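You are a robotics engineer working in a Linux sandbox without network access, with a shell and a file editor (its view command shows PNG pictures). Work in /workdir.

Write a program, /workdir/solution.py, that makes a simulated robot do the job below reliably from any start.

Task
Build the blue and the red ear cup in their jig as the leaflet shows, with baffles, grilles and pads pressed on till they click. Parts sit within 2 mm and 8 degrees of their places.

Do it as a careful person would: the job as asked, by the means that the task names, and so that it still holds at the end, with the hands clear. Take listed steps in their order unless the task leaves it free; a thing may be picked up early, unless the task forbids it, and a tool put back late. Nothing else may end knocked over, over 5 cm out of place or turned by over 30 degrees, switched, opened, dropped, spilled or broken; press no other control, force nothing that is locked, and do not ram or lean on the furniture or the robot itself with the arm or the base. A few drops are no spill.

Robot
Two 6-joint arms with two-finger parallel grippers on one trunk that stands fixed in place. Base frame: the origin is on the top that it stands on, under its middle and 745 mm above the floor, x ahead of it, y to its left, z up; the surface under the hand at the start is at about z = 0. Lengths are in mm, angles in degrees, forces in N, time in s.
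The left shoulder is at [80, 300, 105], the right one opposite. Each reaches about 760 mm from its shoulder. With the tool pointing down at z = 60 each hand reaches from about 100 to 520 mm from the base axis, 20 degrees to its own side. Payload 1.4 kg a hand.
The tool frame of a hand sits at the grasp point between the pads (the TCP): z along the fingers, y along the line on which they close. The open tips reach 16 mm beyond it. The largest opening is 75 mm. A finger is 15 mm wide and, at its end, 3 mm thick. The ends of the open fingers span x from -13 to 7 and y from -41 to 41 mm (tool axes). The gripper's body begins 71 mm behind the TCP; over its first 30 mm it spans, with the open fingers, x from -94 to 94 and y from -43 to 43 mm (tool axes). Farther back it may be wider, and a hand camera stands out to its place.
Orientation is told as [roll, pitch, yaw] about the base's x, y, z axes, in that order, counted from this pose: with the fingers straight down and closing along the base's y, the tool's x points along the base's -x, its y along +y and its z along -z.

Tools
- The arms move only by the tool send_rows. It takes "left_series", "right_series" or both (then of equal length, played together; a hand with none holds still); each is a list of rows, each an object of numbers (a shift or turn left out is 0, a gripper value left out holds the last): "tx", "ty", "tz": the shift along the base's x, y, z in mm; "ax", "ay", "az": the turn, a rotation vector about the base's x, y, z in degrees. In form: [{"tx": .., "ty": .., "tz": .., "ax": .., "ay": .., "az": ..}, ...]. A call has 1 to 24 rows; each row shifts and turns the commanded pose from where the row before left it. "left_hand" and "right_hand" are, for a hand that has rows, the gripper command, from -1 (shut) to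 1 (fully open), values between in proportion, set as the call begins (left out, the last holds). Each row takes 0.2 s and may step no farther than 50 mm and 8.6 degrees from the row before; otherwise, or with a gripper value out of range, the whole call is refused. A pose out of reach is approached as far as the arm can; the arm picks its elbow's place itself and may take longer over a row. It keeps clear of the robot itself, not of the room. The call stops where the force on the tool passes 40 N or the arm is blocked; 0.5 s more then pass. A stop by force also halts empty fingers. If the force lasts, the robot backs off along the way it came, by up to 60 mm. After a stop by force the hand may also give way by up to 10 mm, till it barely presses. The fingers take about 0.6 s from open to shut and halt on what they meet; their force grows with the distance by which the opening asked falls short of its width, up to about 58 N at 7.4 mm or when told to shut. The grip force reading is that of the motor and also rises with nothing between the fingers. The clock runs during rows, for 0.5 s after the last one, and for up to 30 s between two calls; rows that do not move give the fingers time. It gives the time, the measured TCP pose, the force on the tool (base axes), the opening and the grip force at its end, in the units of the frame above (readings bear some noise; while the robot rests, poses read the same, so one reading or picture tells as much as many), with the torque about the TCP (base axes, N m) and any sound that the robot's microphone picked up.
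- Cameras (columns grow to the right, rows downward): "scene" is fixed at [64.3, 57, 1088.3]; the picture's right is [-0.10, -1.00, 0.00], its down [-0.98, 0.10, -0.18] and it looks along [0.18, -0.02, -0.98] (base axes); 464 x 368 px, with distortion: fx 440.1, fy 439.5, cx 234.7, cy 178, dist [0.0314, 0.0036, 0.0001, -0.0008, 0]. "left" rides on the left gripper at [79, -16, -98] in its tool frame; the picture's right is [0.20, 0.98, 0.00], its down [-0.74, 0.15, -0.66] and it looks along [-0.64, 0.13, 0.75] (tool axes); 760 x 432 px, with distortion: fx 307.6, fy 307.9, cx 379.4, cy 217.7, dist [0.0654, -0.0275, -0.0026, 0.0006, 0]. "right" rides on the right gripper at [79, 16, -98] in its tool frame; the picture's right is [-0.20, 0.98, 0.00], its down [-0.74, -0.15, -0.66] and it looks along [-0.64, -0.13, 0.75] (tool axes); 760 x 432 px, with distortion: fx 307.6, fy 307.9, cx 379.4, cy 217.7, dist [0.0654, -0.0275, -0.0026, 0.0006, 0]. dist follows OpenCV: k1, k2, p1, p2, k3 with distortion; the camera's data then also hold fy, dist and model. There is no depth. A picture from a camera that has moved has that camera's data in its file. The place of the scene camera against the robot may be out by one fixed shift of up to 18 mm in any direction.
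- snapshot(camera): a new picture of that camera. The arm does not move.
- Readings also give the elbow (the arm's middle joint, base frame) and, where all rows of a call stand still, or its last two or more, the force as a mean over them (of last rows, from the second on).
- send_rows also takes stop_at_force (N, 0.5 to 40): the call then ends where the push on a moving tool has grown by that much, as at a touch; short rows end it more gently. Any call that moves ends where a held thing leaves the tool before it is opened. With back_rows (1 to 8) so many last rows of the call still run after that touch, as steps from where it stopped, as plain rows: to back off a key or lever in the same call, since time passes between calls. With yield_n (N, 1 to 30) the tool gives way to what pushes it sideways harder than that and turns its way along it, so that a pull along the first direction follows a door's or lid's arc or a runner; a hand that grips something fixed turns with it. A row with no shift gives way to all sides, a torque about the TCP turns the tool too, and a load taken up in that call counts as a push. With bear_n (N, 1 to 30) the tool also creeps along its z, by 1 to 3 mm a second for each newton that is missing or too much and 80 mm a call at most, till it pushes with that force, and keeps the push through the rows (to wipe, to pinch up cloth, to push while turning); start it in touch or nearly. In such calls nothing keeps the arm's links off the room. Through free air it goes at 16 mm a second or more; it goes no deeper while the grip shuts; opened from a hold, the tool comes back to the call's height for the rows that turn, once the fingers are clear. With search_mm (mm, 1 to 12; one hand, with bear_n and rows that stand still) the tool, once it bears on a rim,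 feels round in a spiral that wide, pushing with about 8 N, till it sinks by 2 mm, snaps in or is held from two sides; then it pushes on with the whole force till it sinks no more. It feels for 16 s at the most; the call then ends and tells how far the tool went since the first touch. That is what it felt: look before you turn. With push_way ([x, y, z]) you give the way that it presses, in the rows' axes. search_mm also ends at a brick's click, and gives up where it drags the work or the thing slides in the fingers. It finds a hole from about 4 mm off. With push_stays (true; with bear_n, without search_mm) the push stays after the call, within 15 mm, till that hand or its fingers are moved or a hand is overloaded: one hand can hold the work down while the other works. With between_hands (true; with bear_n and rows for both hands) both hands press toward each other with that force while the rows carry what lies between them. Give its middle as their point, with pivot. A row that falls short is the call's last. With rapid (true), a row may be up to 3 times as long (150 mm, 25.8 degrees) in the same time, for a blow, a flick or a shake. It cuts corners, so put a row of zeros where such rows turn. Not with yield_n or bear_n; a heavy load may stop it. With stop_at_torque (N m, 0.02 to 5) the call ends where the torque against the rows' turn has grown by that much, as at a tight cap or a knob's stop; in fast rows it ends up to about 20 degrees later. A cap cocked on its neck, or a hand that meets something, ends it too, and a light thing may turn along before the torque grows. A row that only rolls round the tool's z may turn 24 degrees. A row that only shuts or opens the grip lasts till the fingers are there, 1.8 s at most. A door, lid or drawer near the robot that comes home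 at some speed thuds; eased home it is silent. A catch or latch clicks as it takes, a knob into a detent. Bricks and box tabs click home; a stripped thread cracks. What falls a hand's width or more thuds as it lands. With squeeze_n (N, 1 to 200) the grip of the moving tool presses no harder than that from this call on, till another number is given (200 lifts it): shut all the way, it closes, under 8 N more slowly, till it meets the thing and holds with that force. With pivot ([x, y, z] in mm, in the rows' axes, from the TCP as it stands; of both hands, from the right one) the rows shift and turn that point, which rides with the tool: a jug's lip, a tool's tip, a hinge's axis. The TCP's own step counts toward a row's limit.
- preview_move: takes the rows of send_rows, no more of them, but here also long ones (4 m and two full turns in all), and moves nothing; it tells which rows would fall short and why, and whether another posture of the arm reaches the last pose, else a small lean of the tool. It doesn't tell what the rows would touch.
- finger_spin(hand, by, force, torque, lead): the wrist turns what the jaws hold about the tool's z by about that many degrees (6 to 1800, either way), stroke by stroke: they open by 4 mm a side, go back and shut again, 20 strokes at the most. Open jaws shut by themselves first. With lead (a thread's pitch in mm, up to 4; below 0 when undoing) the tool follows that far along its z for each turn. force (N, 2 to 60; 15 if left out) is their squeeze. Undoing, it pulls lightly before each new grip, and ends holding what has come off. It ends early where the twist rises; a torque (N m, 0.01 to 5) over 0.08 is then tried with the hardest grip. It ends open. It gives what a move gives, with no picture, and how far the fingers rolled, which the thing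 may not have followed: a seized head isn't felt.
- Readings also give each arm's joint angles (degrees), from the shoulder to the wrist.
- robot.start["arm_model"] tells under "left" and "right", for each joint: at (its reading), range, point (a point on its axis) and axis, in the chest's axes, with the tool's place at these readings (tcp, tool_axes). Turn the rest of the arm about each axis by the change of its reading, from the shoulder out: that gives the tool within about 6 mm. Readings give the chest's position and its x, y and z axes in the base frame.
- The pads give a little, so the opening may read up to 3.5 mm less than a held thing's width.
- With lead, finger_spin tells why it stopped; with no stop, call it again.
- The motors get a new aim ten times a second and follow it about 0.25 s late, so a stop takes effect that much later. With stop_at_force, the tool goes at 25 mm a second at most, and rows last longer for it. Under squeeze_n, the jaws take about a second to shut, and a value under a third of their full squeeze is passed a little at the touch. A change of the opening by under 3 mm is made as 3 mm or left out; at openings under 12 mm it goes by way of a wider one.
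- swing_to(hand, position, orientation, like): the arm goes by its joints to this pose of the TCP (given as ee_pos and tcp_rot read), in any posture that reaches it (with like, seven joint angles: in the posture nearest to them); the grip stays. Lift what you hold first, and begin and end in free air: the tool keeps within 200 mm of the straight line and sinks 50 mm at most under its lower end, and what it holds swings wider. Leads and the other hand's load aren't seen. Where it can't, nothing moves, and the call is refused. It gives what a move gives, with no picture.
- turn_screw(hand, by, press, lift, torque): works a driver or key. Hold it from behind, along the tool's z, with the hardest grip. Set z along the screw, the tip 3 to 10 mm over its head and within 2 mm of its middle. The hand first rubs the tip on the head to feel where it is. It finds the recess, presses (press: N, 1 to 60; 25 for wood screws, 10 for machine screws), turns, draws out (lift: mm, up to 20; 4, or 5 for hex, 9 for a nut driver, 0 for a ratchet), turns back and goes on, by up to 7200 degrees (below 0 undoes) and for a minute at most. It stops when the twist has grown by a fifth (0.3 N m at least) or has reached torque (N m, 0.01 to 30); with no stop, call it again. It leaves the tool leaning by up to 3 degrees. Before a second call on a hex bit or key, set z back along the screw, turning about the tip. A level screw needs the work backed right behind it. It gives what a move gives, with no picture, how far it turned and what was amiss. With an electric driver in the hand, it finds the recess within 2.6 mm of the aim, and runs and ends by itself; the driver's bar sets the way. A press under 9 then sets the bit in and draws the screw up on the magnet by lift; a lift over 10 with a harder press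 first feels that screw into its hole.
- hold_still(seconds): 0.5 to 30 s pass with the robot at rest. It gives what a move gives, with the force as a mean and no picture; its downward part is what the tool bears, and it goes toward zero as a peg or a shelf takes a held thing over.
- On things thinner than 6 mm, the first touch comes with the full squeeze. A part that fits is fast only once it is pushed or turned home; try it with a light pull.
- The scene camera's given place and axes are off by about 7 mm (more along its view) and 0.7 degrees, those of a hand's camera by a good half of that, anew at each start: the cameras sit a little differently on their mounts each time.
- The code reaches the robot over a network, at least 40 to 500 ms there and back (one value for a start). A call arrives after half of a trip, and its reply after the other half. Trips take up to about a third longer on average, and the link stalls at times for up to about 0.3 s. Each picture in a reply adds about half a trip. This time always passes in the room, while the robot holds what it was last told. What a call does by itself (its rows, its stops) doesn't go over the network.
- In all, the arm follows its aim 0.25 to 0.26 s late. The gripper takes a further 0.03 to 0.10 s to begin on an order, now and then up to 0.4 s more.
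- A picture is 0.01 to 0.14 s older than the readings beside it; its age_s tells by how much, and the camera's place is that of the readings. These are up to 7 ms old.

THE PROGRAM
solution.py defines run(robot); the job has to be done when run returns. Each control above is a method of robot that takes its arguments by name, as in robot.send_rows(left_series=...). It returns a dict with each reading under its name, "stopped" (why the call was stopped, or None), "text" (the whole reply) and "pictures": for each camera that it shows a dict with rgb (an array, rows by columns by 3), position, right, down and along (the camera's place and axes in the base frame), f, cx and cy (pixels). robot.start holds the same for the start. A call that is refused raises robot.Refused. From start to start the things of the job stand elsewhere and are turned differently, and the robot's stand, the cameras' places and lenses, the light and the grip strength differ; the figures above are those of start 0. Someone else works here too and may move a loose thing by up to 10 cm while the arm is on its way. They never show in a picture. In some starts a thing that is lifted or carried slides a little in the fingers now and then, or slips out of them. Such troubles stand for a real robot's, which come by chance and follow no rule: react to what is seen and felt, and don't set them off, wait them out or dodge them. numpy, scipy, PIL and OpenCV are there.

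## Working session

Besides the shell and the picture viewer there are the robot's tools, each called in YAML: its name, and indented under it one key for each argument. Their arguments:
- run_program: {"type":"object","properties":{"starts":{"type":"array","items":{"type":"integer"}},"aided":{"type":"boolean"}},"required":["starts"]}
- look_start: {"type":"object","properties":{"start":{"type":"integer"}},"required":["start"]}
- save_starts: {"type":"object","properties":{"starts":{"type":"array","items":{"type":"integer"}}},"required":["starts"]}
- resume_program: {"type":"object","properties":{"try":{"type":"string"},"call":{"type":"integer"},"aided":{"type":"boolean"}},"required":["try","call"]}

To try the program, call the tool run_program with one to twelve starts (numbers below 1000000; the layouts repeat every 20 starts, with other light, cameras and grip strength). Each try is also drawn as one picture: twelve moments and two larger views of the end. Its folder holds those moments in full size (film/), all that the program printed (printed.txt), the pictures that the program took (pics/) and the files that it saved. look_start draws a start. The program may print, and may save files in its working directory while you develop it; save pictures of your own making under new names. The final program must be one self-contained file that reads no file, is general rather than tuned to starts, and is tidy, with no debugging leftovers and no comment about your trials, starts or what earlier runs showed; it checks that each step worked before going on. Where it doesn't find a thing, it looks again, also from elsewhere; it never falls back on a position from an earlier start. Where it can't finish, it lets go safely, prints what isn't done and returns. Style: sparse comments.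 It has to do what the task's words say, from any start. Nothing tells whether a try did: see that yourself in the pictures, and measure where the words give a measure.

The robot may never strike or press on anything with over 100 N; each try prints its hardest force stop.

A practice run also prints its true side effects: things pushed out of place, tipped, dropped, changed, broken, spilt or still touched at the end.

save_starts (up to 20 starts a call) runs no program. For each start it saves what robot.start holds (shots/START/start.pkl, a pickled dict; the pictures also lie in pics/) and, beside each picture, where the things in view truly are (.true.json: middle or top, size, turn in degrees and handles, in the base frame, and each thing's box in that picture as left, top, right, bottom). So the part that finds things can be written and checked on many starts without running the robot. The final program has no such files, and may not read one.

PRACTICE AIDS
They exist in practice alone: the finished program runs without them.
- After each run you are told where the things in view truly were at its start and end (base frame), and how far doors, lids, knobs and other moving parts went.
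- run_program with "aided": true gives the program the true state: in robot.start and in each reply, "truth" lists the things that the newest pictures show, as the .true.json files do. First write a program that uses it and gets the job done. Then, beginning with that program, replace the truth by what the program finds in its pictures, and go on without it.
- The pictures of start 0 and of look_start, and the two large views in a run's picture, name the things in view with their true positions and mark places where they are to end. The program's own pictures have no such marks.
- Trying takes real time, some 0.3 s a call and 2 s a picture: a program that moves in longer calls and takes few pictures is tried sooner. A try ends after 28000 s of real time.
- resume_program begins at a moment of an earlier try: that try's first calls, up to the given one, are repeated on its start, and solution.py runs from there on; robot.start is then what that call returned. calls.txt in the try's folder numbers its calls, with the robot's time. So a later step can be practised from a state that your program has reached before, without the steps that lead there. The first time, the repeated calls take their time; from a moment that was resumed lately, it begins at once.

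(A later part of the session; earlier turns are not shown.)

```bash
cd /workdir && cat src/c_pic.py src/d_jig.py src/e_parts.py
```

```text
# ---------------------------------------------------------------- pictures

# A finger's outline in the tool's frame, y counted outward from its pad.
FINGER = np.array([[6.1, 20.6, -43], [6, 7.6, -11.5], [6, 2.8, TIP], [6, 0.2, TIP], [-6.5, -0.2, TIP],
                   [-46.7, 1.8, -30]])
FINGER_ROOT = np.array([[6.1, 24, -58], [6.1, 2, -58], [-30, 24, -58], [-70, 3, -50], [-46.7, 12, -30], [-6.5, 2.8, TIP]])


def camera_frame(data):
    return frame(nearest_rotation(np.array([data["right"], data["down"], data["along"]]).T), data["position"])


def finger_points(shape, gap, side):
    return (shape + Y * (gap if gap > 0.5 else -2.2) / 2) * [1, side, 1]


class Picture:
    """A hand camera's picture with the arm's state when it was taken."""

    def __init__(self, data, arm):
        self.arm, self.raw = arm, np.ascontiguousarray(data["rgb"])
        self.focus, self.centre = np.array([data["f"], data["fy"]]), np.array([data["cx"], data["cy"]])
        self.lens = np.array(data["dist"], float)
        self.angles, self.lag, self.gap = arm.angles.copy(), arm.lag, arm.gap
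        self.jig_view = None
        self.update()

    def update(self):
        self.tool = self.arm.pose_at(self.angles, self.lag)
        self.pose = self.tool @ self.arm.mount
        self.free = self.free_of_hand()

    def pixels(self, seen):
        """Pixels of points given in the camera's frame."""
        depth = np.maximum(seen[..., 2], 1e-3)
        x, y = seen[..., 0] / depth, seen[..., 1] / depth
        r = np.minimum(x * x + y * y, 2.6)
        k1, k2, p1, p2, k3 = self.lens
        g = 1 + r * (k1 + r * (k2 + r * k3))
        bent = np.stack([x * g + 2 * p1 * x * y + p2 * (r + 2 * x * x),
                         y * g + p1 * (r + 2 * y * y) + 2 * p2 * x * y], -1)
        return np.clip(bent * self.focus + self.centre, -9000, 9000)

    def project(self, points):
        return self.pixels((points - self.pose[:3, 3]) @ self.pose[:3, :3])

    def scale_at(self, point):
        """Pixels per millimetre."""
        return self.focus[0] / max((point - self.pose[:3, 3]) @ self.pose[:3, 2], 30)

    def on_level(self, pixels, z):
        K = np.array([[self.focus[0], 0, self.centre[0]], [0, self.focus[1], self.centre[1]], [0, 0, 1]])
        flat = cv2.undistortPoints(np.array(pixels, float).reshape(-1, 1, 2), K, self.lens)[:, 0]
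        rays = np.c_[flat, np.ones(len(flat))] @ self.pose[:3, :3].T
        return self.pose[:3, 3] + rays * ((z - self.pose[2, 3]) / np.minimum(rays[:, 2], -1e-3))[:, None]

    def free_of_hand(self):
        mask = np.ones(self.raw.shape[:2], np.uint8)
        to_camera = inverse(self.arm.mount)
        for side in (1, -1):
            corners = finger_points(np.vstack([FINGER, FINGER_ROOT]), self.gap, side)
            for piece in (corners[[1, 2, 3, 4, 5, 11]], corners[[0, 1, 3, 5, 6, 7, 8, 9]]):
                outline = cv2.convexHull(np.int32(self.pixels(apply(to_camera, piece)) * 8))
                cv2.fillConvexPoly(mask, outline, 0, cv2.LINE_8, 3)
        mask[-90:, 60:-60] = 0
        mask[:2] = mask[-2:] = mask[:, :2] = mask[:, -2:] = 0
        return cv2.erode(mask, np.ones((5, 5), np.uint8))

    def sample(self, image, pixels, how=cv2.INTER_LINEAR):
        flat = np.float32(pixels).reshape(-1, 2)
        padded = np.zeros((-(-max(len(flat), 1) // 256) * 256, 2), np.float32)
        padded[:len(flat)] = flat
        values = cv2.remap(image, padded.reshape(-1, 256, 2), None, how)
        return values.reshape((-1,) + image.shape[2:])[:len(flat)].reshape(pixels.shape[:-1] + image.shape[2:])

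    def colours(self, pixels):
        return self.sample(self.raw, pixels) * self.arm.gains

    def roughness(self):
        grey = cv2.GaussianBlur(np.float32(self.raw).mean(-1), (0, 0), 0.8)
        return ramp(np.hypot(*np.gradient(grey)) / (grey + 20), 0.01, 0.05)

    @cached_property
    def unspeckled(self):
        """The picture with small dark spots filled in; thin dark lines stay."""
        strokes = [cv2.line(np.zeros((19, 19), np.uint8), (9 - x, 9 - y), (9 + x, 9 + y), 1)
                   for x, y, _ in np.rint(ring(9, 0, 16)[:8]).astype(int).tolist()]
        return np.min([cv2.morphologyEx(self.raw, cv2.MORPH_CLOSE, stroke) for stroke in strokes], 0)

    def shows(self, pixels):
        return self.sample(self.free, pixels, cv2.INTER_NEAREST) > 0

    def across_edges(self, pixels, normals, reach, perforated=False):
        """Colours along short lines across edges, with their rates of change."""
        steps = np.arange(-reach - 2.5, reach + 2.51, 0.5)
        line = pixels[:, None] + steps[:, None] * normals[:, None]
        along = normals[:, None, ::-1] * [0.8, -0.8]
        image = self.unspeckled if perforated else self.raw
        colour = sum(np.float32(self.sample(image, line + k * along, cv2.INTER_CUBIC)) for k in (-1, 0, 1))
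        colour *= self.arm.gains / 3
        return steps, colour, gaussian_filter1d(colour, 1.3, axis=1, order=1) * 2


def best_edges(steps, strength, trust=1.0):
    """Offset and strength of the best edge on each line."""
    reach = steps[-1] - 2.5
    inner = strength[:, 1:-1]
    peaks = np.zeros_like(strength)
    peaks[:, 1:-1] = inner * ((inner >= strength[:, :-2]) & (inner >= strength[:, 2:]))
    peaks = np.maximum(peaks, 0) * trust * (np.abs(steps) <= reach)
    k = np.clip(np.argmax(np.sqrt(peaks) * np.exp(-0.35 * (steps / reach) ** 2), 1), 1, len(steps) - 2)
    rows = np.arange(len(k))
    a, b, c = strength[rows, k - 1], strength[rows, k], strength[rows, k + 1]
    return steps[k] + np.clip(0.25 * (a - c) / np.minimum(a - 2 * b + c, -1e-6), -0.5, 0.5), peaks[rows, k]


def edge_normals(project, points, ways, inward):
    """Pixels of edge points, and the unit normals there that point to the inner side."""
    pixels = project(points)
    normals = unit(project(points + 0.1 * ways) - pixels)[:, ::-1] * [-1, 1]
    side = np.sign(np.sum((project(points + 0.1 * inward) - pixels) * normals, 1))
    return pixels, normals * side[:, None]


def fit_pose(pose, misses, scale, prior, spread_of_prior):
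    """Robust least squares on misses(pose), in pixels; gives the pose and its information matrix."""
    stiffness = np.diag(1 / np.asarray(spread_of_prior, float) ** 2) if np.ndim(spread_of_prior) == 1 else spread_of_prior
    for _ in range(3):
        miss = misses(pose)
        J = np.array([(misses(nudged(pose, 0.02 * e)) - miss) / 0.02 for e in np.eye(6)]).T
        weight = 1 / (1 + (miss / scale) ** 2) ** 2 / (2 * scale) ** 2
        information = J.T @ (J * weight[:, None])
        pose = nudged(pose, np.linalg.solve(information + stiffness,
                                            stiffness @ step_between(pose, prior) - J.T @ (weight * miss)))
    return pose, information


def find_camera_mount(arm, pictures):
    """Fits the camera's place on the hand to the outline of the open fingers."""
    mean = Picture.__new__(Picture)
    mean.__dict__.update(pictures[0].__dict__, raw=np.mean([np.float32(p.raw) for p in pictures], 0))
    points, ways, inward = [], [], []
    for side in (1, -1):
        corners = finger_points(FINGER, np.median([p.gap for p in pictures]), side)
        p, w = spread(corners, (16, 12, 3, 5, 24), 0.15)
        points.append(p), ways.append(w), inward.append(corners[[1, 3, 5]].mean(0) - p)
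    points, ways, inward = np.vstack(points), np.vstack(ways), np.vstack(inward)
    tool = given = inverse(arm.given_mount)
    for reach in (32, 20, 10, 5, 3, 2, 2):
        pixels, normals = edge_normals(lambda p: mean.pixels(apply(tool, p)), points, ways, inward)
        steps, colour, change = mean.across_edges(pixels, normals, reach)
        offset, strength = best_edges(steps, -change[..., 1] / (colour[..., 1] + 15))
        good = strength > 0.03
        found = pixels + offset[:, None] * normals
        tool, _ = fit_pose(tool, lambda T: np.sum((mean.pixels(apply(T, points)) - found) * normals, 1)[good],
                           reach / 3, given, [8, 8, 8, 0.25, 0.25, 0.25])
    trace("mount", arm.side, (inverse(tool) - arm.given_mount)[:3, 3].round(1), np.mean(good & (np.abs(offset) < 1)).round(2))  # DEV
    if np.mean(good & (np.abs(offset) < 1)) < 0.6:
        raise Trouble("the %s fingers were not made out" % arm.side)
    arm.mount = inverse(tool)


# ---------------------------------------------------------------- the jig

JIG_TOP = 8.0
JIG_HALF = np.array([49.4, 104.2])
NEST_Y = {"blue": 52.0, "red": -52.0}
NEST_OUTER, NEST_INNER, NEST_HEIGHT = 32.0, 27.7, 6.5
LABEL_X, LABEL_HALF = (-47.3, -34.1), 17.0


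def jig_edges():
    """Points, directions and kinds (0 plate, 1 label, 2 and 3 a nest's outer and inner rim) of the jig's edges."""
    x, y = JIG_HALF
    pieces = [spread([(x, y, 0), (-x, y, 0), (-x, -y, 0), (x, -y, 0), (x, y, 0)], (20, 40, 20, 40), 0.04) + (0,)]
    for middle in NEST_Y.values():
        (near, far), low, high = LABEL_X, middle - LABEL_HALF, middle + LABEL_HALF
        pieces.append(spread([(near, low, 0), (far, low, 0), (far, high, 0), (near, high, 0)], (4, 10, 4), 0.15) + (1,))
        for kind, radius, way in ((2, NEST_OUTER, 1), (3, NEST_INNER, -1)):
            pieces.append((ring(radius, NEST_HEIGHT) + middle * Y, way * np.cross(Z, ring(1)), kind))
    return (np.vstack([p[0] for p in pieces]), np.vstack([p[1] for p in pieces]),
            np.concatenate([np.full(len(p[0]), p[2]) for p in pieces]))


JIG_EDGES = jig_edges()


def spot_jig(picture):
    """A first guess at the jig's pose: a pale plate with a blue and a red label, on the green top."""
    cell = 3.0
    xs, ys = np.arange(60, 560, cell), np.arange(-400, 400, cell)
    pixels = picture.project(np.stack(np.broadcast_arrays(xs[:, None], ys, JIG_TOP), -1))
    colour, shown = picture.colours(pixels) + 4, picture.shows(pixels)
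    r, g, b = np.moveaxis(colour / colour.sum(-1, keepdims=True), -1, 0)
    layers = [np.float32(layer * shown) for layer in (
        (np.ptp([r, g, b], axis=0) < 0.09) & (colour.mean(-1) > 75), g - r > 0.12, b - r > 0.22, r - g > 0.25)]
    layers[1] *= g > b
    layers[2] *= b > g
    u, v = np.meshgrid(np.arange(-26, 27) * cell, np.arange(-44, 45) * cell, indexing="ij")
    best = (0, None)
    for yaw in range(-15, 16, 3):
        x, y = apply(frame(turn(-Z * yaw)), np.stack([u, v, 0 * u], -1)).transpose(2, 0, 1)[:2]
        outside = np.maximum(np.abs(x) - JIG_HALF[0], np.abs(y) - JIG_HALF[1])
        labels = [(np.abs(x - np.mean(LABEL_X)) < 9) & (np.abs(y - middle) < 20) for middle in NEST_Y.values()]
        masks = [outside < 0, (outside > 0) & (outside < 20)] + labels
        score = 1
        for layer, mask in zip(layers, masks):
            score = score * (0.1 + cv2.filter2D(layer, -1, np.float32(mask / mask.sum()), borderType=cv2.BORDER_CONSTANT))
        i, j = np.unravel_index(np.argmax(score), score.shape)
        if score[i, j] > best[0]:
            best = (score[i, j], frame(turn(Z * yaw), (xs[i], ys[j], JIG_TOP)))
    return best


def fit_jig(picture, guess, reaches, leeway, hidden=None):
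    """The jig's pose as this picture sees it, its information matrix, and how many edge points agree."""
    points, ways, kinds = JIG_EDGES
    pose = guess
    for reach in reaches:
        pixels, normals = edge_normals(lambda p: picture.project(apply(pose, p)), points, ways, np.cross(Z, ways))
        steps, colour, change = picture.across_edges(pixels, normals, reach)
        kind = kinds[:, None]
        strength = np.where(kind == 0, change[..., ::2].mean(-1), np.where(kind == 1, -change[..., 1], change.mean(-1)))
        outer, inner = np.roll(colour, 5, 1), np.roll(colour, -5, 1)
        pale = np.where(kind == 1, outer.min(-1) / (outer.max(-1) + 1), inner.min(-1) / (inner.max(-1) + 1))
        green = ramp((outer[..., 1] - outer[..., 0]) / (outer.sum(-1) + 10), 0.0, 0.06)
        offset, strength = best_edges(steps, strength, ramp(pale, 0.55, 0.75) * np.where(kind == 0, 0.3 + 0.7 * green, 1))
        found = pixels + offset[:, None] * normals
        shown = picture.shows(pixels) & picture.shows(found) & ((kinds < 2) | (reach < 6))
        if hidden is not None:
            shown &= ~hidden(apply(pose, points))
        good = shown & (strength > 4)
        if good.sum() < 30:
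            return guess, np.zeros((6, 6)), 0, 0.0

        def misses(T):
            return np.sum((picture.project(apply(T, points[good])) - found[good]) * normals[good], 1)

        pose, information = fit_pose(pose, misses, max(reach / 3, 0.6), guess, leeway)
    agreeing = int(np.sum(np.abs(misses(pose)) < 0.6))
    return pose, information, agreeing, agreeing / shown.sum()


def balance_colours(arm, pictures, jig):
    """Scales the camera's colours so that the jig's plate looks a light grey."""
    plate = apply(jig, np.stack(np.broadcast_arrays(np.arange(-30, 46, 5.0)[:, None], np.arange(-100, 101, 5), 0), -1))
    seen = []
    for picture in pictures:
        pixels = picture.project(plate)
        seen.append(picture.sample(picture.raw, pixels)[picture.shows(pixels)] + 1.0)
    seen = np.vstack(seen)
    clear = seen[seen.max(1) < 250]
    arm.gains = np.float32(190 / np.median(seen[:, 1]) / np.median(clear / clear[:, 1:2], 0))


def calibrate(arms, pictures, jig):
    """Fits the arms' errors and the jig's place to all views of the jig; gives the jig's pose."""
    count = len(ERROR_SPREAD)
    views = [p for p in pictures if p.jig_view is not None]
    stiffness = np.diag(np.r_[np.tile(1 / ERROR_SPREAD ** 2, len(arms)), 1e-6, 1e-6, 1e-4])
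    for _ in range(4):
        A = stiffness.copy()
        b = -stiffness @ np.concatenate([arm.errors for arm in arms] + [np.zeros(3)])
        for i, arm in enumerate(arms):
            # The readings are within a few millimetres where the arm starts.
            drift = [(arm.modelled(arm.zero, 0, arm.errors + 0.02 * e) - arm.rest)[:3, 3] for e in np.eye(count + 1, count)]
            J, own = (drift[:-1] - drift[-1]).T / 0.02, slice(count * i, count * (i + 1))
            A[own, own] += J.T @ J / 9
            b[own] -= J.T @ drift[-1] / 9
        for picture in views:
            arm, (seen, information) = picture.arm, picture.jig_view

            def misses(errors):
                return step_between(jig, arm.modelled(picture.angles, picture.lag, errors) @ arm.mount @ seen)

            miss = misses(arm.errors)
            J = np.zeros((6, len(b)))
            first = count * arms.index(arm)
            J[:, first:first + count] = np.array([misses(arm.errors + 0.02 * e) - miss for e in np.eye(count)]).T / 0.02
            J[[0, 1, 5], [-3, -2, -1]] = -1
            weight = np.linalg.inv(np.linalg.inv(information + 1e-4 * np.eye(6)) + np.diag([0.1] * 3 + [0.01] * 3))
            weight /= max(1, np.sqrt(miss @ weight @ miss) / 4)
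            A += J.T @ weight @ J
            b -= J.T @ weight @ miss
        change = np.linalg.solve(A, b)
        for i, arm in enumerate(arms):
            arm.errors = arm.errors + change[count * i:count * (i + 1)]
        jig = nudged(jig, np.r_[change[-3:-1], 0, 0, 0, change[-1]])
    for picture in pictures:
        picture.update()
    return jig


# ---------------------------------------------------------------- the parts

MATERIALS = [None, "tint", "white", "green", "gold", "black", "grey", "mirror"]


def likeness(material, colour):
    """How well white-balanced colours suit a material, from 0 to 1."""
    total = colour.sum(-1) + 15
    r, g, b = np.moveaxis(colour, -1, 0) / total
    if material == "mirror":
        return np.full(total.shape, 0.7)
    if material == "blue":
        return ramp(b - r, 0.08, 0.22) * ramp(b - g, 0.0, 0.08)
    if material == "red":
        return ramp(r - g, 0.15, 0.3)
    if material == "gold":
        return ramp(g - b, 0.08, 0.14) * ramp(r - g, -0.02, 0.02) * ramp(g - r, -0.25, -0.18)
    if material == "green":
        return ramp(g - r, 0.08, 0.16) * ramp(g - b, 0.135, 0.19)
    if material == "mat":
        return ramp(g - r, 0.05, 0.1) * ramp(g - b, 0.02, 0.06)
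    if material == "wood":
        return ramp(g - b, 0.03, 0.05) * (r > g) * (r - g < 0.07) * (g - b < 0.11) * ramp(total, 170, 230)
    neutral = 1 - ramp(np.ptp([r, g, b], axis=0), 0.07, 0.17)
    if material == "black":
        return neutral * (1 - ramp(total, 170, 300))
    return neutral * (1 if material == "shaded" else ramp(total, 110, 220))


class Shape:
    """A turned part. Its profile runs round the solid part, outward along the bottom: (r, z, material, sharp)."""

    CELL = 0.1

    def __init__(self, profile, block=None):
        self.corners = np.array([p[:2] for p in profile], float)
        self.radius, self.height = self.corners[:, 0].max(), max(self.corners[:, 1].max(), block[2][1] if block else 0)
        self.faces = np.roll(self.corners, -1, 0) - self.corners
        self.normals = unit(self.faces[:, ::-1] * [1, -1])
        self.block = block
        cells = np.stack(np.meshgrid(np.arange(0, self.radius + 1, self.CELL), np.arange(-1, self.height + 1, self.CELL)), -1)
        offsets = cells[:, :, None] - self.corners
        along = np.clip(np.sum(offsets * self.faces, -1) / np.sum(self.faces ** 2, -1), 0, 1)
        nearest = np.argmin(np.linalg.norm(offsets - along[..., None] * self.faces, axis=-1), -1)
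        solid = np.zeros(cells.shape[:2], np.uint8)
        cv2.fillPoly(solid, [np.int32((self.corners + [0, 1]) / self.CELL)], 1)
        self.section = solid * np.uint8([MATERIALS.index(p[2]) for p in profile])[nearest]
        self.distances = self.CELL * cv2.distanceTransform(np.pad(1 - solid, ((120, 120), (0, 120)), constant_values=1), cv2.DIST_L2, 5)
        rims = []
        for i, (r, z, _, sharp) in enumerate(profile):
            if r > 0 and sharp >= 0:
                out = ring(1, 0, int(np.clip(2.4 * r, 20, 60)))
                sides = [out * n[0] + Z * n[1] for n in self.normals[[i - 1, i]]]
                rims.append(np.c_[out * r + Z * z, np.cross(Z, out), *sides, np.full(len(out), sharp)])
        if block:
            rims += list(self.block_rims())
        self.rims = np.vstack(rims)

    def block_rims(self):
        long, short, (low, high), wall = self.block
        for inset, way in ((0, 1), (wall, -1)):
            corners = np.array([[1, 1, 0], [-1, 1, 0], [-1, -1, 0], [1, -1, 0], [1, 1, 0]]) * [long - inset, short - inset, 0]
            for a, b in zip(corners, corners[1:]):
                out = np.cross(unit(b - a), Z)
                edges = [(a + high * Z, b + high * Z, Z, way * out, 1)]
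                if way > 0:
                    edges += [(a + low * Z, b + low * Z, Z, out, 1), (b + low * Z, b + high * Z, out, unit(b - a), 0)]
                for first, last, one, other, sharp in edges:
                    points, ways = spread([first, last], [int(np.linalg.norm(last - first) / 1.6)], 0.1)
                    yield np.c_[points, ways, np.tile(np.r_[one, other, sharp], (len(points), 1))]

    def material_at(self, points):
        x, y, z = np.moveaxis(points, -1, 0)
        rows, columns = self.section.shape
        found = self.section[np.clip((z + 1) / self.CELL + 0.5, 0, rows - 1).astype(int),
                             np.minimum(np.hypot(x, y) / self.CELL + 0.5, columns - 1).astype(int)]
        if self.block:
            long, short, (low, high), _ = self.block
            found[(np.abs(x) < long) & (np.abs(y) < short) & (z > low) & (z < high)] = MATERIALS.index("white")
        return found

    def distance(self, points):
        """How far points lie from the part, up to about 12 mm."""
        x, y, z = np.moveaxis(points, -1, 0)
        rows, columns = self.distances.shape
        found = self.distances[np.clip((z + 13) / self.CELL + 0.5, 0, rows - 1).astype(int),
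                               np.minimum(np.hypot(x, y) / self.CELL + 0.5, columns - 1).astype(int)]
        if self.block:
            long, short, (low, high), _ = self.block
            found = np.minimum(found, np.linalg.norm(np.maximum(
                np.abs(points - Z * (low + high) / 2) - [long, short, (high - low) / 2], 0), axis=-1))
        return found

    def cast(self, eye, points):
        """The material that rays from the eye through these points meet, and how far before the points."""
        rays = unit(points - eye)
        size = np.hypot(self.radius, self.height / 2)
        lengths = (rays @ (Z * self.height / 2 - eye))[:, None] + np.arange(-size, size, 0.6)
        met = self.material_at(np.float32(eye) + np.float32(rays)[:, None] * np.float32(lengths)[..., None])
        first = np.arange(len(rays)), np.argmax(met > 0, 1)
        return met[first], np.where(met[first] > 0, np.linalg.norm(points - eye, axis=1) - lengths[first], -np.inf)

    def edges(self, eye):
        """Points and directions of the edges seen from the eye, with the material on either side."""
        points, ways, one, other, sharp = np.split(self.rims, [3, 6, 9, 12], 1)
        facing = [np.sum((eye - points) * n, 1) > 0 for n in (one, other)]
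        chosen = (facing[0] != facing[1]) | (facing[0] & (sharp[:, 0] > 0))
        points, ways = [points[chosen]], [ways[chosen]]
        for corner, face, (out, up) in zip(self.corners, self.faces, self.normals):
            cosine = (out * corner[0] - up * (eye[2] - corner[1])) / (out * np.hypot(*eye[:2]) + 1e-9)
            if abs(cosine) < 1 and out > 0.2:
                count = int(np.linalg.norm(face) / 1.5)
                for side in (1, -1):
                    R = turn(Z * np.degrees(np.arctan2(eye[1], eye[0]) + side * np.arccos(cosine)))[:, ::2]
                    points.append((corner + (np.arange(count)[:, None] + 0.5) / max(count, 1) * face) @ R.T)
                    ways.append(np.tile(R @ unit(face), (count, 1)))
        points, ways = np.vstack(points), np.vstack(ways)
        across = unit(np.cross(ways, points - eye))
        materials, before = self.cast(eye, np.vstack([points - 0.4 * across, points + 0.4 * across]))
        seen = before.reshape(2, -1).max(0) < 5
        return points[seen], across[seen], materials.reshape(2, -1).T[seen]


def profile_of(material, *corners):
    return [(c[0], c[1], c[3] if len(c) > 3 else material, c[2] if len(c) > 2 else 0) for c in corners]


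SHAPES = {
    "shell": Shape(profile_of("tint", (6.25, 0), (23.3, 0, 1), (26.3, 4.9), (27.4, 7.6), (28, 17), (28, 24.2, 1), (25.2, 24.2, 1),
                              (25.2, 16), (24.4, 8), (22.1, 2.5), (6.25, 2.5))),
    "lens": Shape(profile_of("white", (0, 0), (4.8, 0), (5.8, 1), (5.8, 3.2), (9, 3.2), (9, 11, 1), (2.7, 11, 1), (2.7, 5), (0, 5))),
    "board": Shape(profile_of("green", (0, 0, 0, "white"), (1.5, 0, 0, "white"), (2.5, 1.2, 0, "white"), (2.5, 4.9, -1), (15, 4.9),
                              (15, 6), (0, 6)), block=(6.8, 4.75, (6.0, 13.6), 1.4)),
    "baffle": Shape(profile_of("tint", (10.4, 0), (23.8, 0), (25, 1), (25, 3.9, -1), (28, 3.9), (28, 8), (10.4, 8, 1))),
    "driver": Shape(profile_of("black", (0, 0), (10, 0), (10, 7, -1), (20, 7), (20, 11.5), (18.3, 12.1, 1, "gold"), (0, 12.1))),
    "grille": Shape(profile_of("grey", (20.9, 0, 0, "mirror"), (22.5, 0, 0, "mirror"), (22.5, 6.8, 1), (21.9, 7.5), (0, 7.5), (0, 6.3), (20.9, 6.3, -1))),
    "pad": Shape(profile_of("black", (22.5, 0), (28.2, 0), (29, 3.8), (29, 10), (28.1, 12.2), (26.1, 14.8), (21.8, 17), (18.7, 15.7),
                            (15.7, 12.4), (15.4, 8.2), (22.5, 7.5, -1))),
}
CLOSED_CUP = Shape(profile_of("tint", (0, 0), (23.3, 0), (26.3, 4.9), (27.4, 7.6), (28, 17), (28, 28.3, 1), (10.4, 28.3, 1), (10.4, 20), (0, 20)))


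class Part:
    def __init__(self, kind, colour, pose):
        self.kind, self.colour, self.pose, self.shape = kind, colour, pose, SHAPES[kind]
        self.agreement, self.failed, self.cup = 0.0, [], None

    @property
    def middle(self):
        return apply(self.pose, Z * self.shape.height / 2)

    @property
    def lowest(self):
        return apply(self.pose, self.shape.rims[:, :3])[:, 2].min()

    @property
    def tilt(self):
        return angle_between(self.pose[:3, 2], Z)

    def suits(self, materials, colours):
        fits = np.ones(colours.shape[:-1], np.float32)
        for code in np.unique(materials[materials > 0]):
            name = self.colour if MATERIALS[code] == "tint" else MATERIALS[code]
            seen = colours[materials == code]
            at_least = 0.6 * likeness("shaded", seen) if name in ("white", "grey") else 0.3 * (self.kind == "driver")
            fits[materials == code] = at_least + (1 - at_least) * likeness(name, seen)
        return fits

    def hides(self, picture, points):
        to_part = inverse(self.pose)
        return self.shape.cast(apply(to_part, picture.pose[:3, 3]), apply(to_part, points))[1] > 1

    def match(self, picture, pose, reach, others=()):
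        """Finds the part's edges in a picture: points, pixels per mm of their shift, misses in pixels, quality."""
        points, across, materials = self.shape.edges(apply(inverse(pose), picture.pose[:3, 3]))
        world, across = apply(pose, points), across @ pose[:3, :3].T
        pixels = picture.project(world)
        shown = picture.shows(pixels)
        for other in others:
            shown[shown] = ~other.hides(picture, world[shown])
        if shown.sum() < 8:
            return np.zeros((0, 8))
        points, world, across, materials, pixels = (a[shown] for a in (points, world, across, materials, pixels))
        ways = unit(picture.project(world + 0.1 * np.cross(across, unit(world - picture.pose[:3, 3]))) - pixels)
        shift = (picture.project(world + 0.1 * across) - pixels) * 10
        normals = ways[:, ::-1] * [-1, 1]
        scale = np.sum(normals * shift, 1)
        normals *= np.sign(scale)[:, None]
        steps, colour, change = picture.across_edges(pixels, normals, reach, self.kind == "grille")
        trust = 1
        for side, way in ((0, 1), (1, -1)):
            beside, own = np.roll(colour, 3 * way, 1), materials[:, side]
            unlike = 1 - 0.7 * self.suits(materials[:, 1 - side], beside)
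            trust = trust * (0.03 + np.where(own[:, None] > 0, self.suits(own, beside), unlike))
        strength = np.linalg.norm(change, axis=-1) / np.sqrt(colour.sum(-1) + 60)
        offset, strength = best_edges(steps, strength, trust)
        return np.c_[points, across * np.abs(scale)[:, None] @ pose[:3, :3], -offset, ramp(strength, 0.08, 0.4)]

    def fit(self, pictures, reaches, leeway, others=(), slack=1.0):
        """Fits the pose to the edges in these pictures, each of which may be out by about the slack."""
        guess, count = self.pose, len(pictures)
        stiffness = np.diag(1 / np.r_[leeway, [slack] * 3 * count] ** 2)
        self.shifts = np.zeros((count, 3))
        for reach in reaches:
            rows, edges = [], []
            for i, picture in enumerate(pictures):
                found = self.match(picture, shifted(self.pose, self.shifts[i]), max(reach * picture.scale_at(self.middle), 1.6), others)
                slopes = found[:, 3:6] @ self.pose[:3, :3].T
                levers = apply(self.pose, found[:, :3]) - self.middle
                rows.append(np.c_[slopes, np.radians(np.cross(levers, slopes)), np.kron(np.eye(count)[i], slopes)])
                edges.append(found[:, 6:])
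            J, (miss, quality) = np.vstack(rows), np.vstack(edges).T
            if len(miss) < 20:
                self.agreement = 0.0
                return self
            scale = np.maximum(reach / 2.5 * np.linalg.norm(J[:, :3], axis=1), 0.6)
            centre = frame(p=Z * self.shape.height / 2)
            away = np.r_[step_between(guess @ centre, self.pose @ centre), self.shifts.ravel()]
            change = np.zeros(len(away))
            for _ in range(4):
                weight = quality / (1 + ((miss + J @ change) / scale) ** 2) ** 2 / (2 * scale) ** 2
                information = J.T @ (J * weight[:, None]) + stiffness
                change = -np.linalg.solve(information, J.T @ (weight * miss) + stiffness @ away)
            self.pose = nudged(self.pose @ centre, change[:6]) @ inverse(centre)
            self.shifts += change[6:].reshape(-1, 3)
        self.agreement = np.mean(quality * (np.abs(miss + J @ change) < 0.9))
        self.doubt = np.sqrt(np.diag(np.linalg.inv(information)))[:6]
        return self
```

```bash
cd /workdir && cat src/f_find.py src/g_survey.py
```

```text
# ---------------------------------------------------------------- finding things

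CELL = 2.0
TABLE_HALF, TABLE_DEPTH = 605.0, 445.0  # the top's extent, from the jig's middle
BOARD_TOP, POST_TOP, POST_RADIUS, CARTON_TOP = 6.0, 14.0, 18.0, 110.0
LEAFLET_HALF, LEAFLET_SLOPE, LEAFLET_TOP = 210.0, 2.75, 270.0
# What each kind of part looks like from above, at which heights, and the radius of its hollow.
LOOKS = {"baffle": (None, (19, 10), -1), "shell": (None, (19,), -1), "pad": ("black", (10,), 13), "driver": ("gold", (10,), -1),
         "grille": ("rough", (19, 10), -1), "board": ("green", (10,), 7), "lens": ("white", (10,), -1)}


def disc(radius, hole=-1.0):
    steps = np.arange(-int(radius / CELL) - 1, int(radius / CELL) + 2) * CELL
    distance = np.hypot(steps[:, None], steps)
    return np.float32((distance <= radius) & (distance > hole))


def mean_over(layer, mask):
    return cv2.filter2D(np.float32(layer), -1, mask / mask.sum(), borderType=cv2.BORDER_CONSTANT)


class Plan:
    """Pictures laid onto a level: how much each cell looks like each material."""

    def __init__(self, pictures, low, high, z, materials):
        xs, ys = np.arange(low[0], high[0], CELL), np.arange(low[1], high[1], CELL)
        self.cells = np.stack(np.broadcast_arrays(xs[:, None], ys, z), -1)
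        self.mean, self.most = ({m: np.zeros(self.cells.shape[:2], np.float32) for m in materials} for _ in range(2))
        self.weight = np.zeros(self.cells.shape[:2], np.float32)
        for picture in pictures:
            rays = np.float32(self.cells - picture.pose[:3, 3])
            lengths = np.linalg.norm(rays, axis=-1)
            near = (rays @ np.float32(picture.pose[:3, 2]) > 0.5 * lengths) & (rays[..., 2] < -0.38 * lengths)
            pixels = picture.project(self.cells[near])
            shown = picture.shows(pixels)
            near[near] = shown
            colours = picture.colours(pixels[shown])
            weight = (250 * rays[near, 2] / lengths[near] ** 2) ** 2
            self.weight[near] += weight
            for material in materials:
                value = (picture.sample(picture.roughness(), pixels[shown]) * likeness("shaded", colours)
                         if material == "rough" else likeness(material, colours))
                self.mean[material][near] += weight * value
                self.most[material][near] = np.maximum(self.most[material][near], value)
        for material in materials:
            self.mean[material] /= self.weight + 1e-3

    def peaks(self, score, apart, count):
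        score, found = score.copy(), []
        while len(found) < count and score.max() > 0.06:
            place = self.cells[np.unravel_index(np.argmax(score), score.shape)]
            found.append((score.max(), place))
            score[np.linalg.norm(self.cells - place, axis=-1) < apart] = 0
        return found


class Ground:
    """Heights of the top and of all that stands fixed on it; without pictures, the worst that is likely."""

    def __init__(self, jig, pictures=(), doubt=0.0):
        self.low, high = np.array([-140.0, jig[1, 3] - 720]), np.array([860, jig[1, 3] + 720])
        plan = Plan(pictures, self.low, high, BOARD_TOP, ("mat", "wood"))
        self.cells = plan.cells
        x, y = plan.cells[..., 0], plan.cells[..., 1]
        u, v = np.moveaxis(apply(inverse(jig), plan.cells)[..., :2], -1, 0)
        self.mat, wood = (mean_over(plan.most[m], disc(3)) > 0.6 for m in ("mat", "wood"))
        self.wood = wood & ~self.mat & (u < 170)
        self.plate = (np.abs(u) < JIG_HALF[0] + 1) & (np.abs(v) < JIG_HALF[1] + 1)
        self.unknown = ~(self.mat | wood | self.plate)
        nearest = tuple(distance_transform_edt(~(self.mat | wood), return_distances=False, return_indices=True))
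        self.level = np.float32(np.where(self.plate, JIG_TOP, BOARD_TOP * self.wood[nearest]))
        self.fixed = self.level.copy()
        from_nest = np.hypot(u, np.abs(v) - NEST_Y["blue"])
        self.fixed[(from_nest > NEST_INNER - 2) & (from_nest < NEST_OUTER + 1)] = JIG_TOP + NEST_HEIGHT
        wide = cv2.morphologyEx(np.uint8(~self.mat), cv2.MORPH_OPEN, np.ones((36, 36), np.uint8)) > 0
        self.fixed[wide & (u > 240) & (np.abs(v) > 340)] = CARTON_TOP
        self.fixed[(x < 100) & (np.abs(np.abs(y) - 300) < 104)] = 12
        self.fixed[np.hypot(x - 60, np.abs(y) - 300) < 45] = 130
        self.fixed[np.hypot(x, y) < 58] = 50
        self.fixed[np.hypot(x, y) < 30] = 900
        self.fixed[(np.abs(v) > TABLE_HALF - 4 - doubt) | (u > TABLE_DEPTH - 4)] = 900
        foot = self.find_leaflet(u > 110) if pictures else jig @ frame(p=135 * X)
        u, v = np.moveaxis(apply(inverse(foot), self.cells)[..., :2], -1, 0)
        under = (u > -4) & (np.abs(v) < LEAFLET_HALF + (8 if pictures else 100))
        self.fixed[under] = np.maximum(self.fixed, np.minimum(20 + LEAFLET_SLOPE * u, LEAFLET_TOP))[under]
        self.padded = cv2.dilate(self.fixed, np.uint8(disc(12)))

    def find_leaflet(self, beyond):
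        """The foot of the standing leaflet, a long straight edge beyond the jig."""
        steps = np.arange(-15, 16) * CELL, np.arange(-125, 126) * CELL
        window = np.stack(np.broadcast_arrays(steps[0][:, None], steps[1], 0), -1)
        covered, best = np.float32(~self.mat & ~self.wood & beyond), (-1, None)
        for yaw in np.arange(-12, 12.1, 1.5):
            u, v = np.moveaxis(apply(frame(turn(-Z * yaw)), window)[..., :2], -1, 0)
            inside = (u > 0) & (u < 8) & (np.abs(v) < LEAFLET_HALF)
            outside = (u > -14) & (u < 8) & (np.abs(v) < LEAFLET_HALF + 30) & ~inside
            score = mean_over(covered, np.float32(inside)) - mean_over(covered, np.float32(outside))
            score[self.cells[..., 0] > 660] = 0
            place = np.unravel_index(np.argmax(score), score.shape)
            if score[place] > best[0]:
                best = score[place], frame(turn(Z * yaw), self.cells[place])
        trace("leaflet", best[0], best[1][:3, 3], turn_of(best[1][:3, :3]))  # DEV
        return best[1]

    def account_for(self, part):
        """The top is bare where a part hid it, but for the post that it may rest on."""
        distance = np.linalg.norm((self.cells - part.middle)[..., :2], axis=-1)
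        self.unknown &= distance > part.shape.radius + 9
        if part.lowest > BOARD_TOP + 4 and part.kind in ("baffle", "grille") and not self.at(self.plate, part.middle):
            self.unknown |= distance < POST_RADIUS

    def at(self, layer, points):
        index = np.clip(np.rint((np.asarray(points)[..., :2] - self.low) / CELL).astype(int), 0, np.array(layer.shape) - 1)
        return layer[index[..., 0], index[..., 1]]


def good_views(pictures, middle, radius, count):
    """The pictures that show a place best, from sides that differ."""
    rated = []
    for picture in pictures:
        ray = unit(picture.pose[:3, 3] - middle)
        if ray[2] > 0.4 and -ray @ picture.pose[:3, 2] > 0.55:
            shown = picture.shows(picture.project(middle + ring(radius + 3, 0, 12))).mean()
            if shown > 0.6:
                rated.append([shown ** 3 * picture.scale_at(middle) * ray[2], ray, picture])
    chosen = []
    while rated and len(chosen) < count:
        _, ray, picture = rated.pop(int(np.argmax([r[0] for r in rated])))
        chosen.append(picture)
        for other in rated:
            other[0] *= 1 - 0.6 * ramp(other[1] @ ray, 0.7, 1.0)
    return chosen


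def likely_axes(kind, level_only):
    """Ways in which a part may lie."""
    if level_only:
        return [turn(Z * yaw) for yaw in ((0, 45, 90, 135) if kind == "board" else (0,))]
    tilts = {"lens": (45, 90, 135, 180), "driver": (25,), "board": (20,)}.get(kind, (15,))
    return [turn(turn(Z * way) @ X * tilt) @ R for tilt in tilts for way in range(0, 360 if tilt < 180 else 1, 60)
            for R in likely_axes(kind, True)[::2]]


def fit_at(kind, colour, place, pictures, ground, others):
    """The best fit of a part about a place, with its agreement."""
    shape = SHAPES[kind]
    views = good_views(pictures, place, shape.radius, 5)
    level = ground.at(ground.level, place + ring(shape.radius / 2, 0, 8)).max()
    others = [p for p in others if np.linalg.norm(p.middle - place) < 75]
    tried = []

    def attempt(R, middle, lift=0.0):
        part = Part(kind, colour, frame(R, middle - R[:, 2] * shape.height / 2))
        part.pose[2, 3] += level + lift - part.lowest
        part.fit(views[:3], (6, 3.5), [10, 10, 3, 6, 6, 20], others)
        part.fit(views[:3], (2,), [5, 5, 3, 8, 8, 10], others)
        tried.append(part)

    if not views:
        return None
    for lift in {"baffle": (8, 0), "grille": (6, 0)}.get(kind, (1,)):
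        for R in likely_axes(kind, True):
            attempt(R, place, lift)
    best = max(tried, key=lambda p: p.agreement)
    if best.agreement < 0.6 or kind in ("lens", "board"):
        for R in likely_axes(kind, False):
            attempt(R, best.middle if best.agreement > 0.35 else place)
    tried = sorted(tried, key=lambda p: -p.agreement)[:4]
    for part in tried:
        part.fit(views, (2.5, 1.5, 1.5), [5, 5, 4, 10, 10, 10], others)
        part.agreement *= 1 - ramp(abs(part.lowest - level - 3), 7, 16)
    return max(tried, key=lambda p: p.agreement)


def likely_places(kind, colour, plans, ground, known, count):
    """The places that look most like this kind of part."""
    radius, rated = SHAPES[kind].radius, []
    material, levels, hole = LOOKS[kind]
    for plan in (plans[z] for z in levels):
        free = ground.at(ground.fixed, plan.cells) < 30
        for part in known:
            free &= np.linalg.norm((plan.cells - part.middle)[..., :2], axis=-1) > part.shape.radius + 1
        layer = plan.mean[colour or material]
        if kind == "lens":
            bare = ground.at(ground.fixed, plan.cells) < JIG_TOP + 1
            layer = np.where(ground.at(ground.plate, plan.cells), plan.mean["rough"] * bare, layer)
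        layer = layer * free
        score = free * (mean_over(layer, disc(radius, hole)) - 0.6 * mean_over(layer, disc(radius + 14, radius + 5)))
        rated += plan.peaks(score, radius + 5, count)
    places = []
    for _, place in sorted(rated, key=lambda r: -r[0]):
        if all(np.linalg.norm((place - other)[:2]) > radius for other in places):
            places.append(place)
    return places[:count]


def find_parts(wanted, pictures, ground, known, low, high):
    """Looks for the wanted (kind, colour) pairs in a window of the top; the known parts are left out."""
    plans = {10: Plan(pictures, low, high, 10, ("white", "green", "gold", "black", "rough", "blue", "red")),
             19: Plan(pictures, low, high, 19, ("rough", "blue", "red"))}
    found = []
    for kind, colour in sorted(set(wanted), key=lambda w: (list(LOOKS).index(w[0]), w[1])):
        count, fits = wanted.count((kind, colour)), []
        for place in likely_places(kind, colour, plans, ground, known + found, count + 4):
            if sum(p.agreement > 0.62 for p in fits) >= count:
                break
            part = fit_at(kind, colour, place, pictures, ground, known + found)
            trace("fit", kind, colour, place, part and (round(part.agreement, 2), part.middle.round(1), round(part.tilt)))  # DEV
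            if part is not None and part.agreement > 0.38:
                fits.append(part)
        for part in sorted(fits, key=lambda p: -p.agreement):
            apart = [np.linalg.norm(part.middle - p.middle) / max(part.shape.radius, p.shape.radius) for p in known + found]
            if count and min(apart, default=1) > 0.7:
                found.append(part)
                count -= 1
    return found


# ---------------------------------------------------------------- getting about

AROUND = unit(np.array([[x, y, z] for x in (-1, 0, 1) for y in (-1, 0, 1) for z in (-1, 0, 1) if x or y or z], float))
FINGER_SKIN = np.array([[x, y, z] for z in (16, 13, 9, 4, -3, -11.5, -20, -30, -43)
                        for x in np.linspace(-6.5 - 0.874 * (16 - z), 6, 5)
                        for y in (0, np.interp(-z, [-16, 11.5, 43], [2.8, 7.6, 20.6]))])
HAND_SKIN = np.vstack([[[x, y, z] for x in (-94, -70, -46, -23, 0) for y in (-60, -30, 0, 30, 60) for z in (-71, -100, -130)],
                       [79, 0, -104] + AROUND * [28, 44, 28]])


def finger_skin(gap):
    return np.vstack([finger_points(FINGER_SKIN, gap, side) for side in (1, -1)])


def arm_skin(arm, angles):
    """Points on the wrist and the links."""
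    pivots = arm.chain(angles)[2]
    balls = [(pivots[5], 42), (pivots[4], 55), (pivots[3], 50), (pivots[2], 50)]
    balls += [(pivots[2] + t * (pivots[3] - pivots[2]), 40) for t in (0.25, 0.5, 0.75)]
    return np.vstack([middle + radius * AROUND for middle, radius in balls])


class Bench:
    """The two arms, what is known about the things before them, and ways that keep clear of them."""

    def __init__(self, robot):
        self.robot = robot
        self.arms = [Arm(robot, side) for side in ("left", "right")]
        self.jig = None
        self.ground = Ground(frame(p=(245, 0, JIG_TOP)), doubt=135)
        self.pictures, self.parts, self.covered, self.lost = [], [], [], []

    def other(self, arm):
        return self.arms[1 - self.arms.index(arm)]

    def room_at(self, points, leave_out=()):
        """The least distance of these points from the parts."""
        room = 12.0
        low, high = points.min(0) - 45, points.max(0) + 45
        for part in self.parts:
            if part not in leave_out and np.all(part.pose[:3, 3] > low) and np.all(part.pose[:3, 3] < high):
                room = min(room, part.shape.distance(apply(inverse(part.pose), points)).min())
        return room

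    def bulk_clears(self, points, leave_out=()):
        return np.all(points[:, 2] > self.ground.at(self.ground.padded, points) + 8) and self.room_at(points, leave_out) > 6

    def posture_clears(self, arm, angles, gap, room):
        tool, held = arm.pose_at(angles), [arm.held] if arm.held else []
        bulk = np.vstack([apply(tool, HAND_SKIN), arm_skin(arm, angles)])
        tips = [finger_skin(gap)] + [apply(arm.in_hand, part.shape.rims[::3, :3]) for part in held]
        other = self.other(arm)
        near = np.linalg.norm(bulk[:, None] - apply(other.pose, [[0, 0, -20], [-40, 0, -100], [70, 0, -100], [-70, 0, -170]]), axis=-1)
        tips = apply(tool, np.vstack(tips))
        return (near.min() > 80 and self.bulk_clears(bulk, held) and self.room_at(tips, held) > room
                and np.all(tips[:, 2] > np.maximum(self.ground.at(self.ground.padded, tips) + room, 3 * room)))

    def raised(self, arm, angles, by):
        """A posture about so much higher, and drawn in a little."""
        start = arm.chain(angles)[0]
        goal = shifted(start, by * (Z - 0.15 * unit((start[:3, 3] - arm.foot) * [1, 1, 0])))
        for _ in range(6):
            T, J, _ = arm.chain(angles)
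            J, miss = J * np.c_[[1, 1, 1, 0.7, 0.7, 0.7]], step_between(T, goal) * [1, 1, 1, 0.7, 0.7, 0.7]
            angles = arm.within_limits(angles + np.linalg.solve(J.T @ J + 0.05 * np.eye(6), J.T @ miss), 2)
        return angles

    def route(self, arm, angles, gap):
        """The lowest way by the joints to a posture that keeps clear of everything, or None."""
        heights = [arm.chain(a)[0][2, 3] for a in (arm.angles, angles)]
        lowest = max(70, min(heights))
        for level in [lowest] + [z for z in (85, 100, 120, 150, 200) if z > lowest + 8]:
            ends = [self.raised(arm, a, level - z) if level > z + 3 else a for a, z in zip((arm.angles, angles), heights)]
            across = arm.sweep(*ends)
            fine = ends[0] + np.linspace(0, 1, 2 * len(across) + 1)[1:-1, None] * (ends[1] - ends[0])
            if all(self.posture_clears(arm, a, gap, 11) for a in fine):
                path = (arm.sweep(arm.angles, ends[0]) if ends[0] is not arm.angles else []) + across
                path += arm.sweep(ends[1], angles) if ends[1] is not angles else []
                if arm.allowed(arm.aims_for(path)[0]):
                    return path
        return None

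    def reach(self, arm, target, like=None):
        """Joint angles for a pose and their distance from the joints' ends."""
        if like is None:
            out = target[:3, 3] - arm.foot
            bearing = np.degrees(np.arctan2(out[1], out[0]))
            twist = (np.degrees(np.arctan2(-target[0, 1], target[1, 1])) - bearing + 180) % 360 - 180
            if abs(twist) > 135 or np.hypot(*out[:2]) > 680:
                return arm.angles, -99.0
            like = np.array([bearing * arm.axes[0, 2], 35, 85, 55, 90, twist * np.sign(arm.axes[5, 2])])
        return arm.solve(target, like)

    def go(self, arm, target, gap=None):
        """Takes the hand to a pose over the top; False if there is no clear way."""
        if any(each.unsure for each in self.arms):
            for each in self.arms:
                each.regain()
        arm.local = np.eye(4)
        angles, margin = self.reach(arm, target)
        widest = max(arm.gap, gap or 0)
        path = margin > 1.5 and self.posture_clears(arm, angles, widest, 0) and self.route(arm, angles, widest)
        if path:
            arm.run(path, gap=gap, rest=2)
        trace("go", arm.side, target[:3, 3].round(), margin, path and len(path))  # DEV
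        return bool(path)

    def visit(self, arm, distance, bearing, height, twist, lean, gap=None):
        """Goes to a place given from the arm's foot, or as near to it as there is room."""
        for back in range(4):
            inward = max(bearing, 0) * back / 3
            way = turn(Z * (bearing - inward) * arm.sign)
            target = frame(way @ turn(-Y * (lean + 4 * back)) @ hand_axes(min(twist + inward, 90) * arm.sign),
                           arm.foot + way @ [max(distance - 18 * back, 190), 0, height])
            if self.go(arm, target, gap):
                return True
        return False

    def park(self, arm):
        if arm.parked is not arm.angles and self.visit(arm, *PARKING):
            arm.parked = arm.angles


# Places to look from, for the left arm: distance and bearing from its foot, height, the hand's turn, its lean.
OVERVIEW = [(300, -25, 185, -10, 10), (250, -50, 175, 0, 6), (290, -35, 170, -35, 6), (330, -15, 165, -50, 8)]
ROUND = [(260, -40, 150, -85, 0), (200, -65, 150, -10, 0), (190, -25, 150, 0, 0), (190, 15, 150, 0, 0),
         (200, 55, 150, 0, 0), (270, 40, 150, 75, 0), (330, 30, 165, 0, 8), (350, 0, 165, 0, 10),
         (350, -25, 165, 20, 10), (350, -45, 165, 25, 10), (300, 5, 150, -80, 0), (300, -10, 150, 80, 0)]
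PARKING = (200, 10, 140, 0, 0)
# Views of the jig for the calibration: the hand's offset along its heading, height, turn and lean.
JIG_VIEWS = [(30, 110, 0, 0), (40, 130, 50, 4), (-20, 90, 10, 22), (40, 130, -50, 4), (30, 150, -15, 18), (10, 85, 80, 0)]


def view_jig(bench, picture, rough):
    """Measures the jig in a picture, for the calibration."""
    if rough:
        score, guess = spot_jig(picture)
        if score < 0.015:
            return None
        pose, information, count, share = fit_jig(picture, guess, (12, 8, 5, 3, 2, 2), [20, 20, 20, 5, 5, 5])
    else:
        pose, information, count, share = fit_jig(picture, bench.jig, (8, 5, 3, 2, 2), [5, 5, 5, 1.5, 1.5, 1.5])
    trace("jig", picture.arm.side, rough and round(score, 3), count, round(share, 2), pose[:3, 3].round(1), turn_of(pose[:3, :3]).round(1))  # DEV
    if count < 90 or share < 0.45:
        return None
    picture.jig_view = (inverse(picture.pose) @ pose, information)
    return pose


def get_bearings(bench, arm):
    """Finds the fingers and the jig with this arm's camera and calibrates the arm."""
    taken = [arm.look() for station in OVERVIEW if bench.visit(arm, *station, gap=FULL_GAP)]
    find_camera_mount(arm, taken)
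    for picture in taken:
        picture.update()
    found = [view_jig(bench, picture, True) for picture in taken]
    for station in ROUND[:3] + ROUND[7:]:
        if all(pose is None for pose in found) and bench.visit(arm, *station, gap=0):
            taken.append(arm.look())
            found.append(view_jig(bench, taken[-1], True))
    found = [pose for pose in found if pose is not None]
    if not found:
        raise Trouble("the jig was not found")
    if bench.jig is None:
        bench.jig = frame(turn(Z * turn_of(found[0][:3, :3])[2]), np.r_[found[0][:2, 3], JIG_TOP])
    bench.pictures += taken
    bench.jig = calibrate(bench.arms, bench.pictures, bench.jig)
    bench.ground = Ground(bench.jig, doubt=10)
    out = bench.jig[:3, 3] - arm.foot
    bearing = np.degrees(np.arctan2(out[1], out[0])) * arm.sign
    for ahead, height, twist, lean in JIG_VIEWS:
        place = out + turn(Z * (bearing + twist) * arm.sign) @ (ahead * X)
        if bench.visit(arm, min(np.hypot(*place[:2]), 400), np.degrees(np.arctan2(place[1], place[0])) * arm.sign,
                       height, twist, lean, gap=0):
            picture = arm.look()
            bench.pictures.append(picture)
            if view_jig(bench, picture, False) is None:
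                view_jig(bench, picture, True)
            bench.jig = calibrate(bench.arms, bench.pictures, bench.jig)
    balance_colours(arm, [p for p in bench.pictures if p.arm is arm and p.jig_view is not None], bench.jig)


def look_round(bench, arm):
    taken = [arm.look() for station in ROUND if bench.visit(arm, *station, gap=0)]
    bench.park(arm)
    return taken
```

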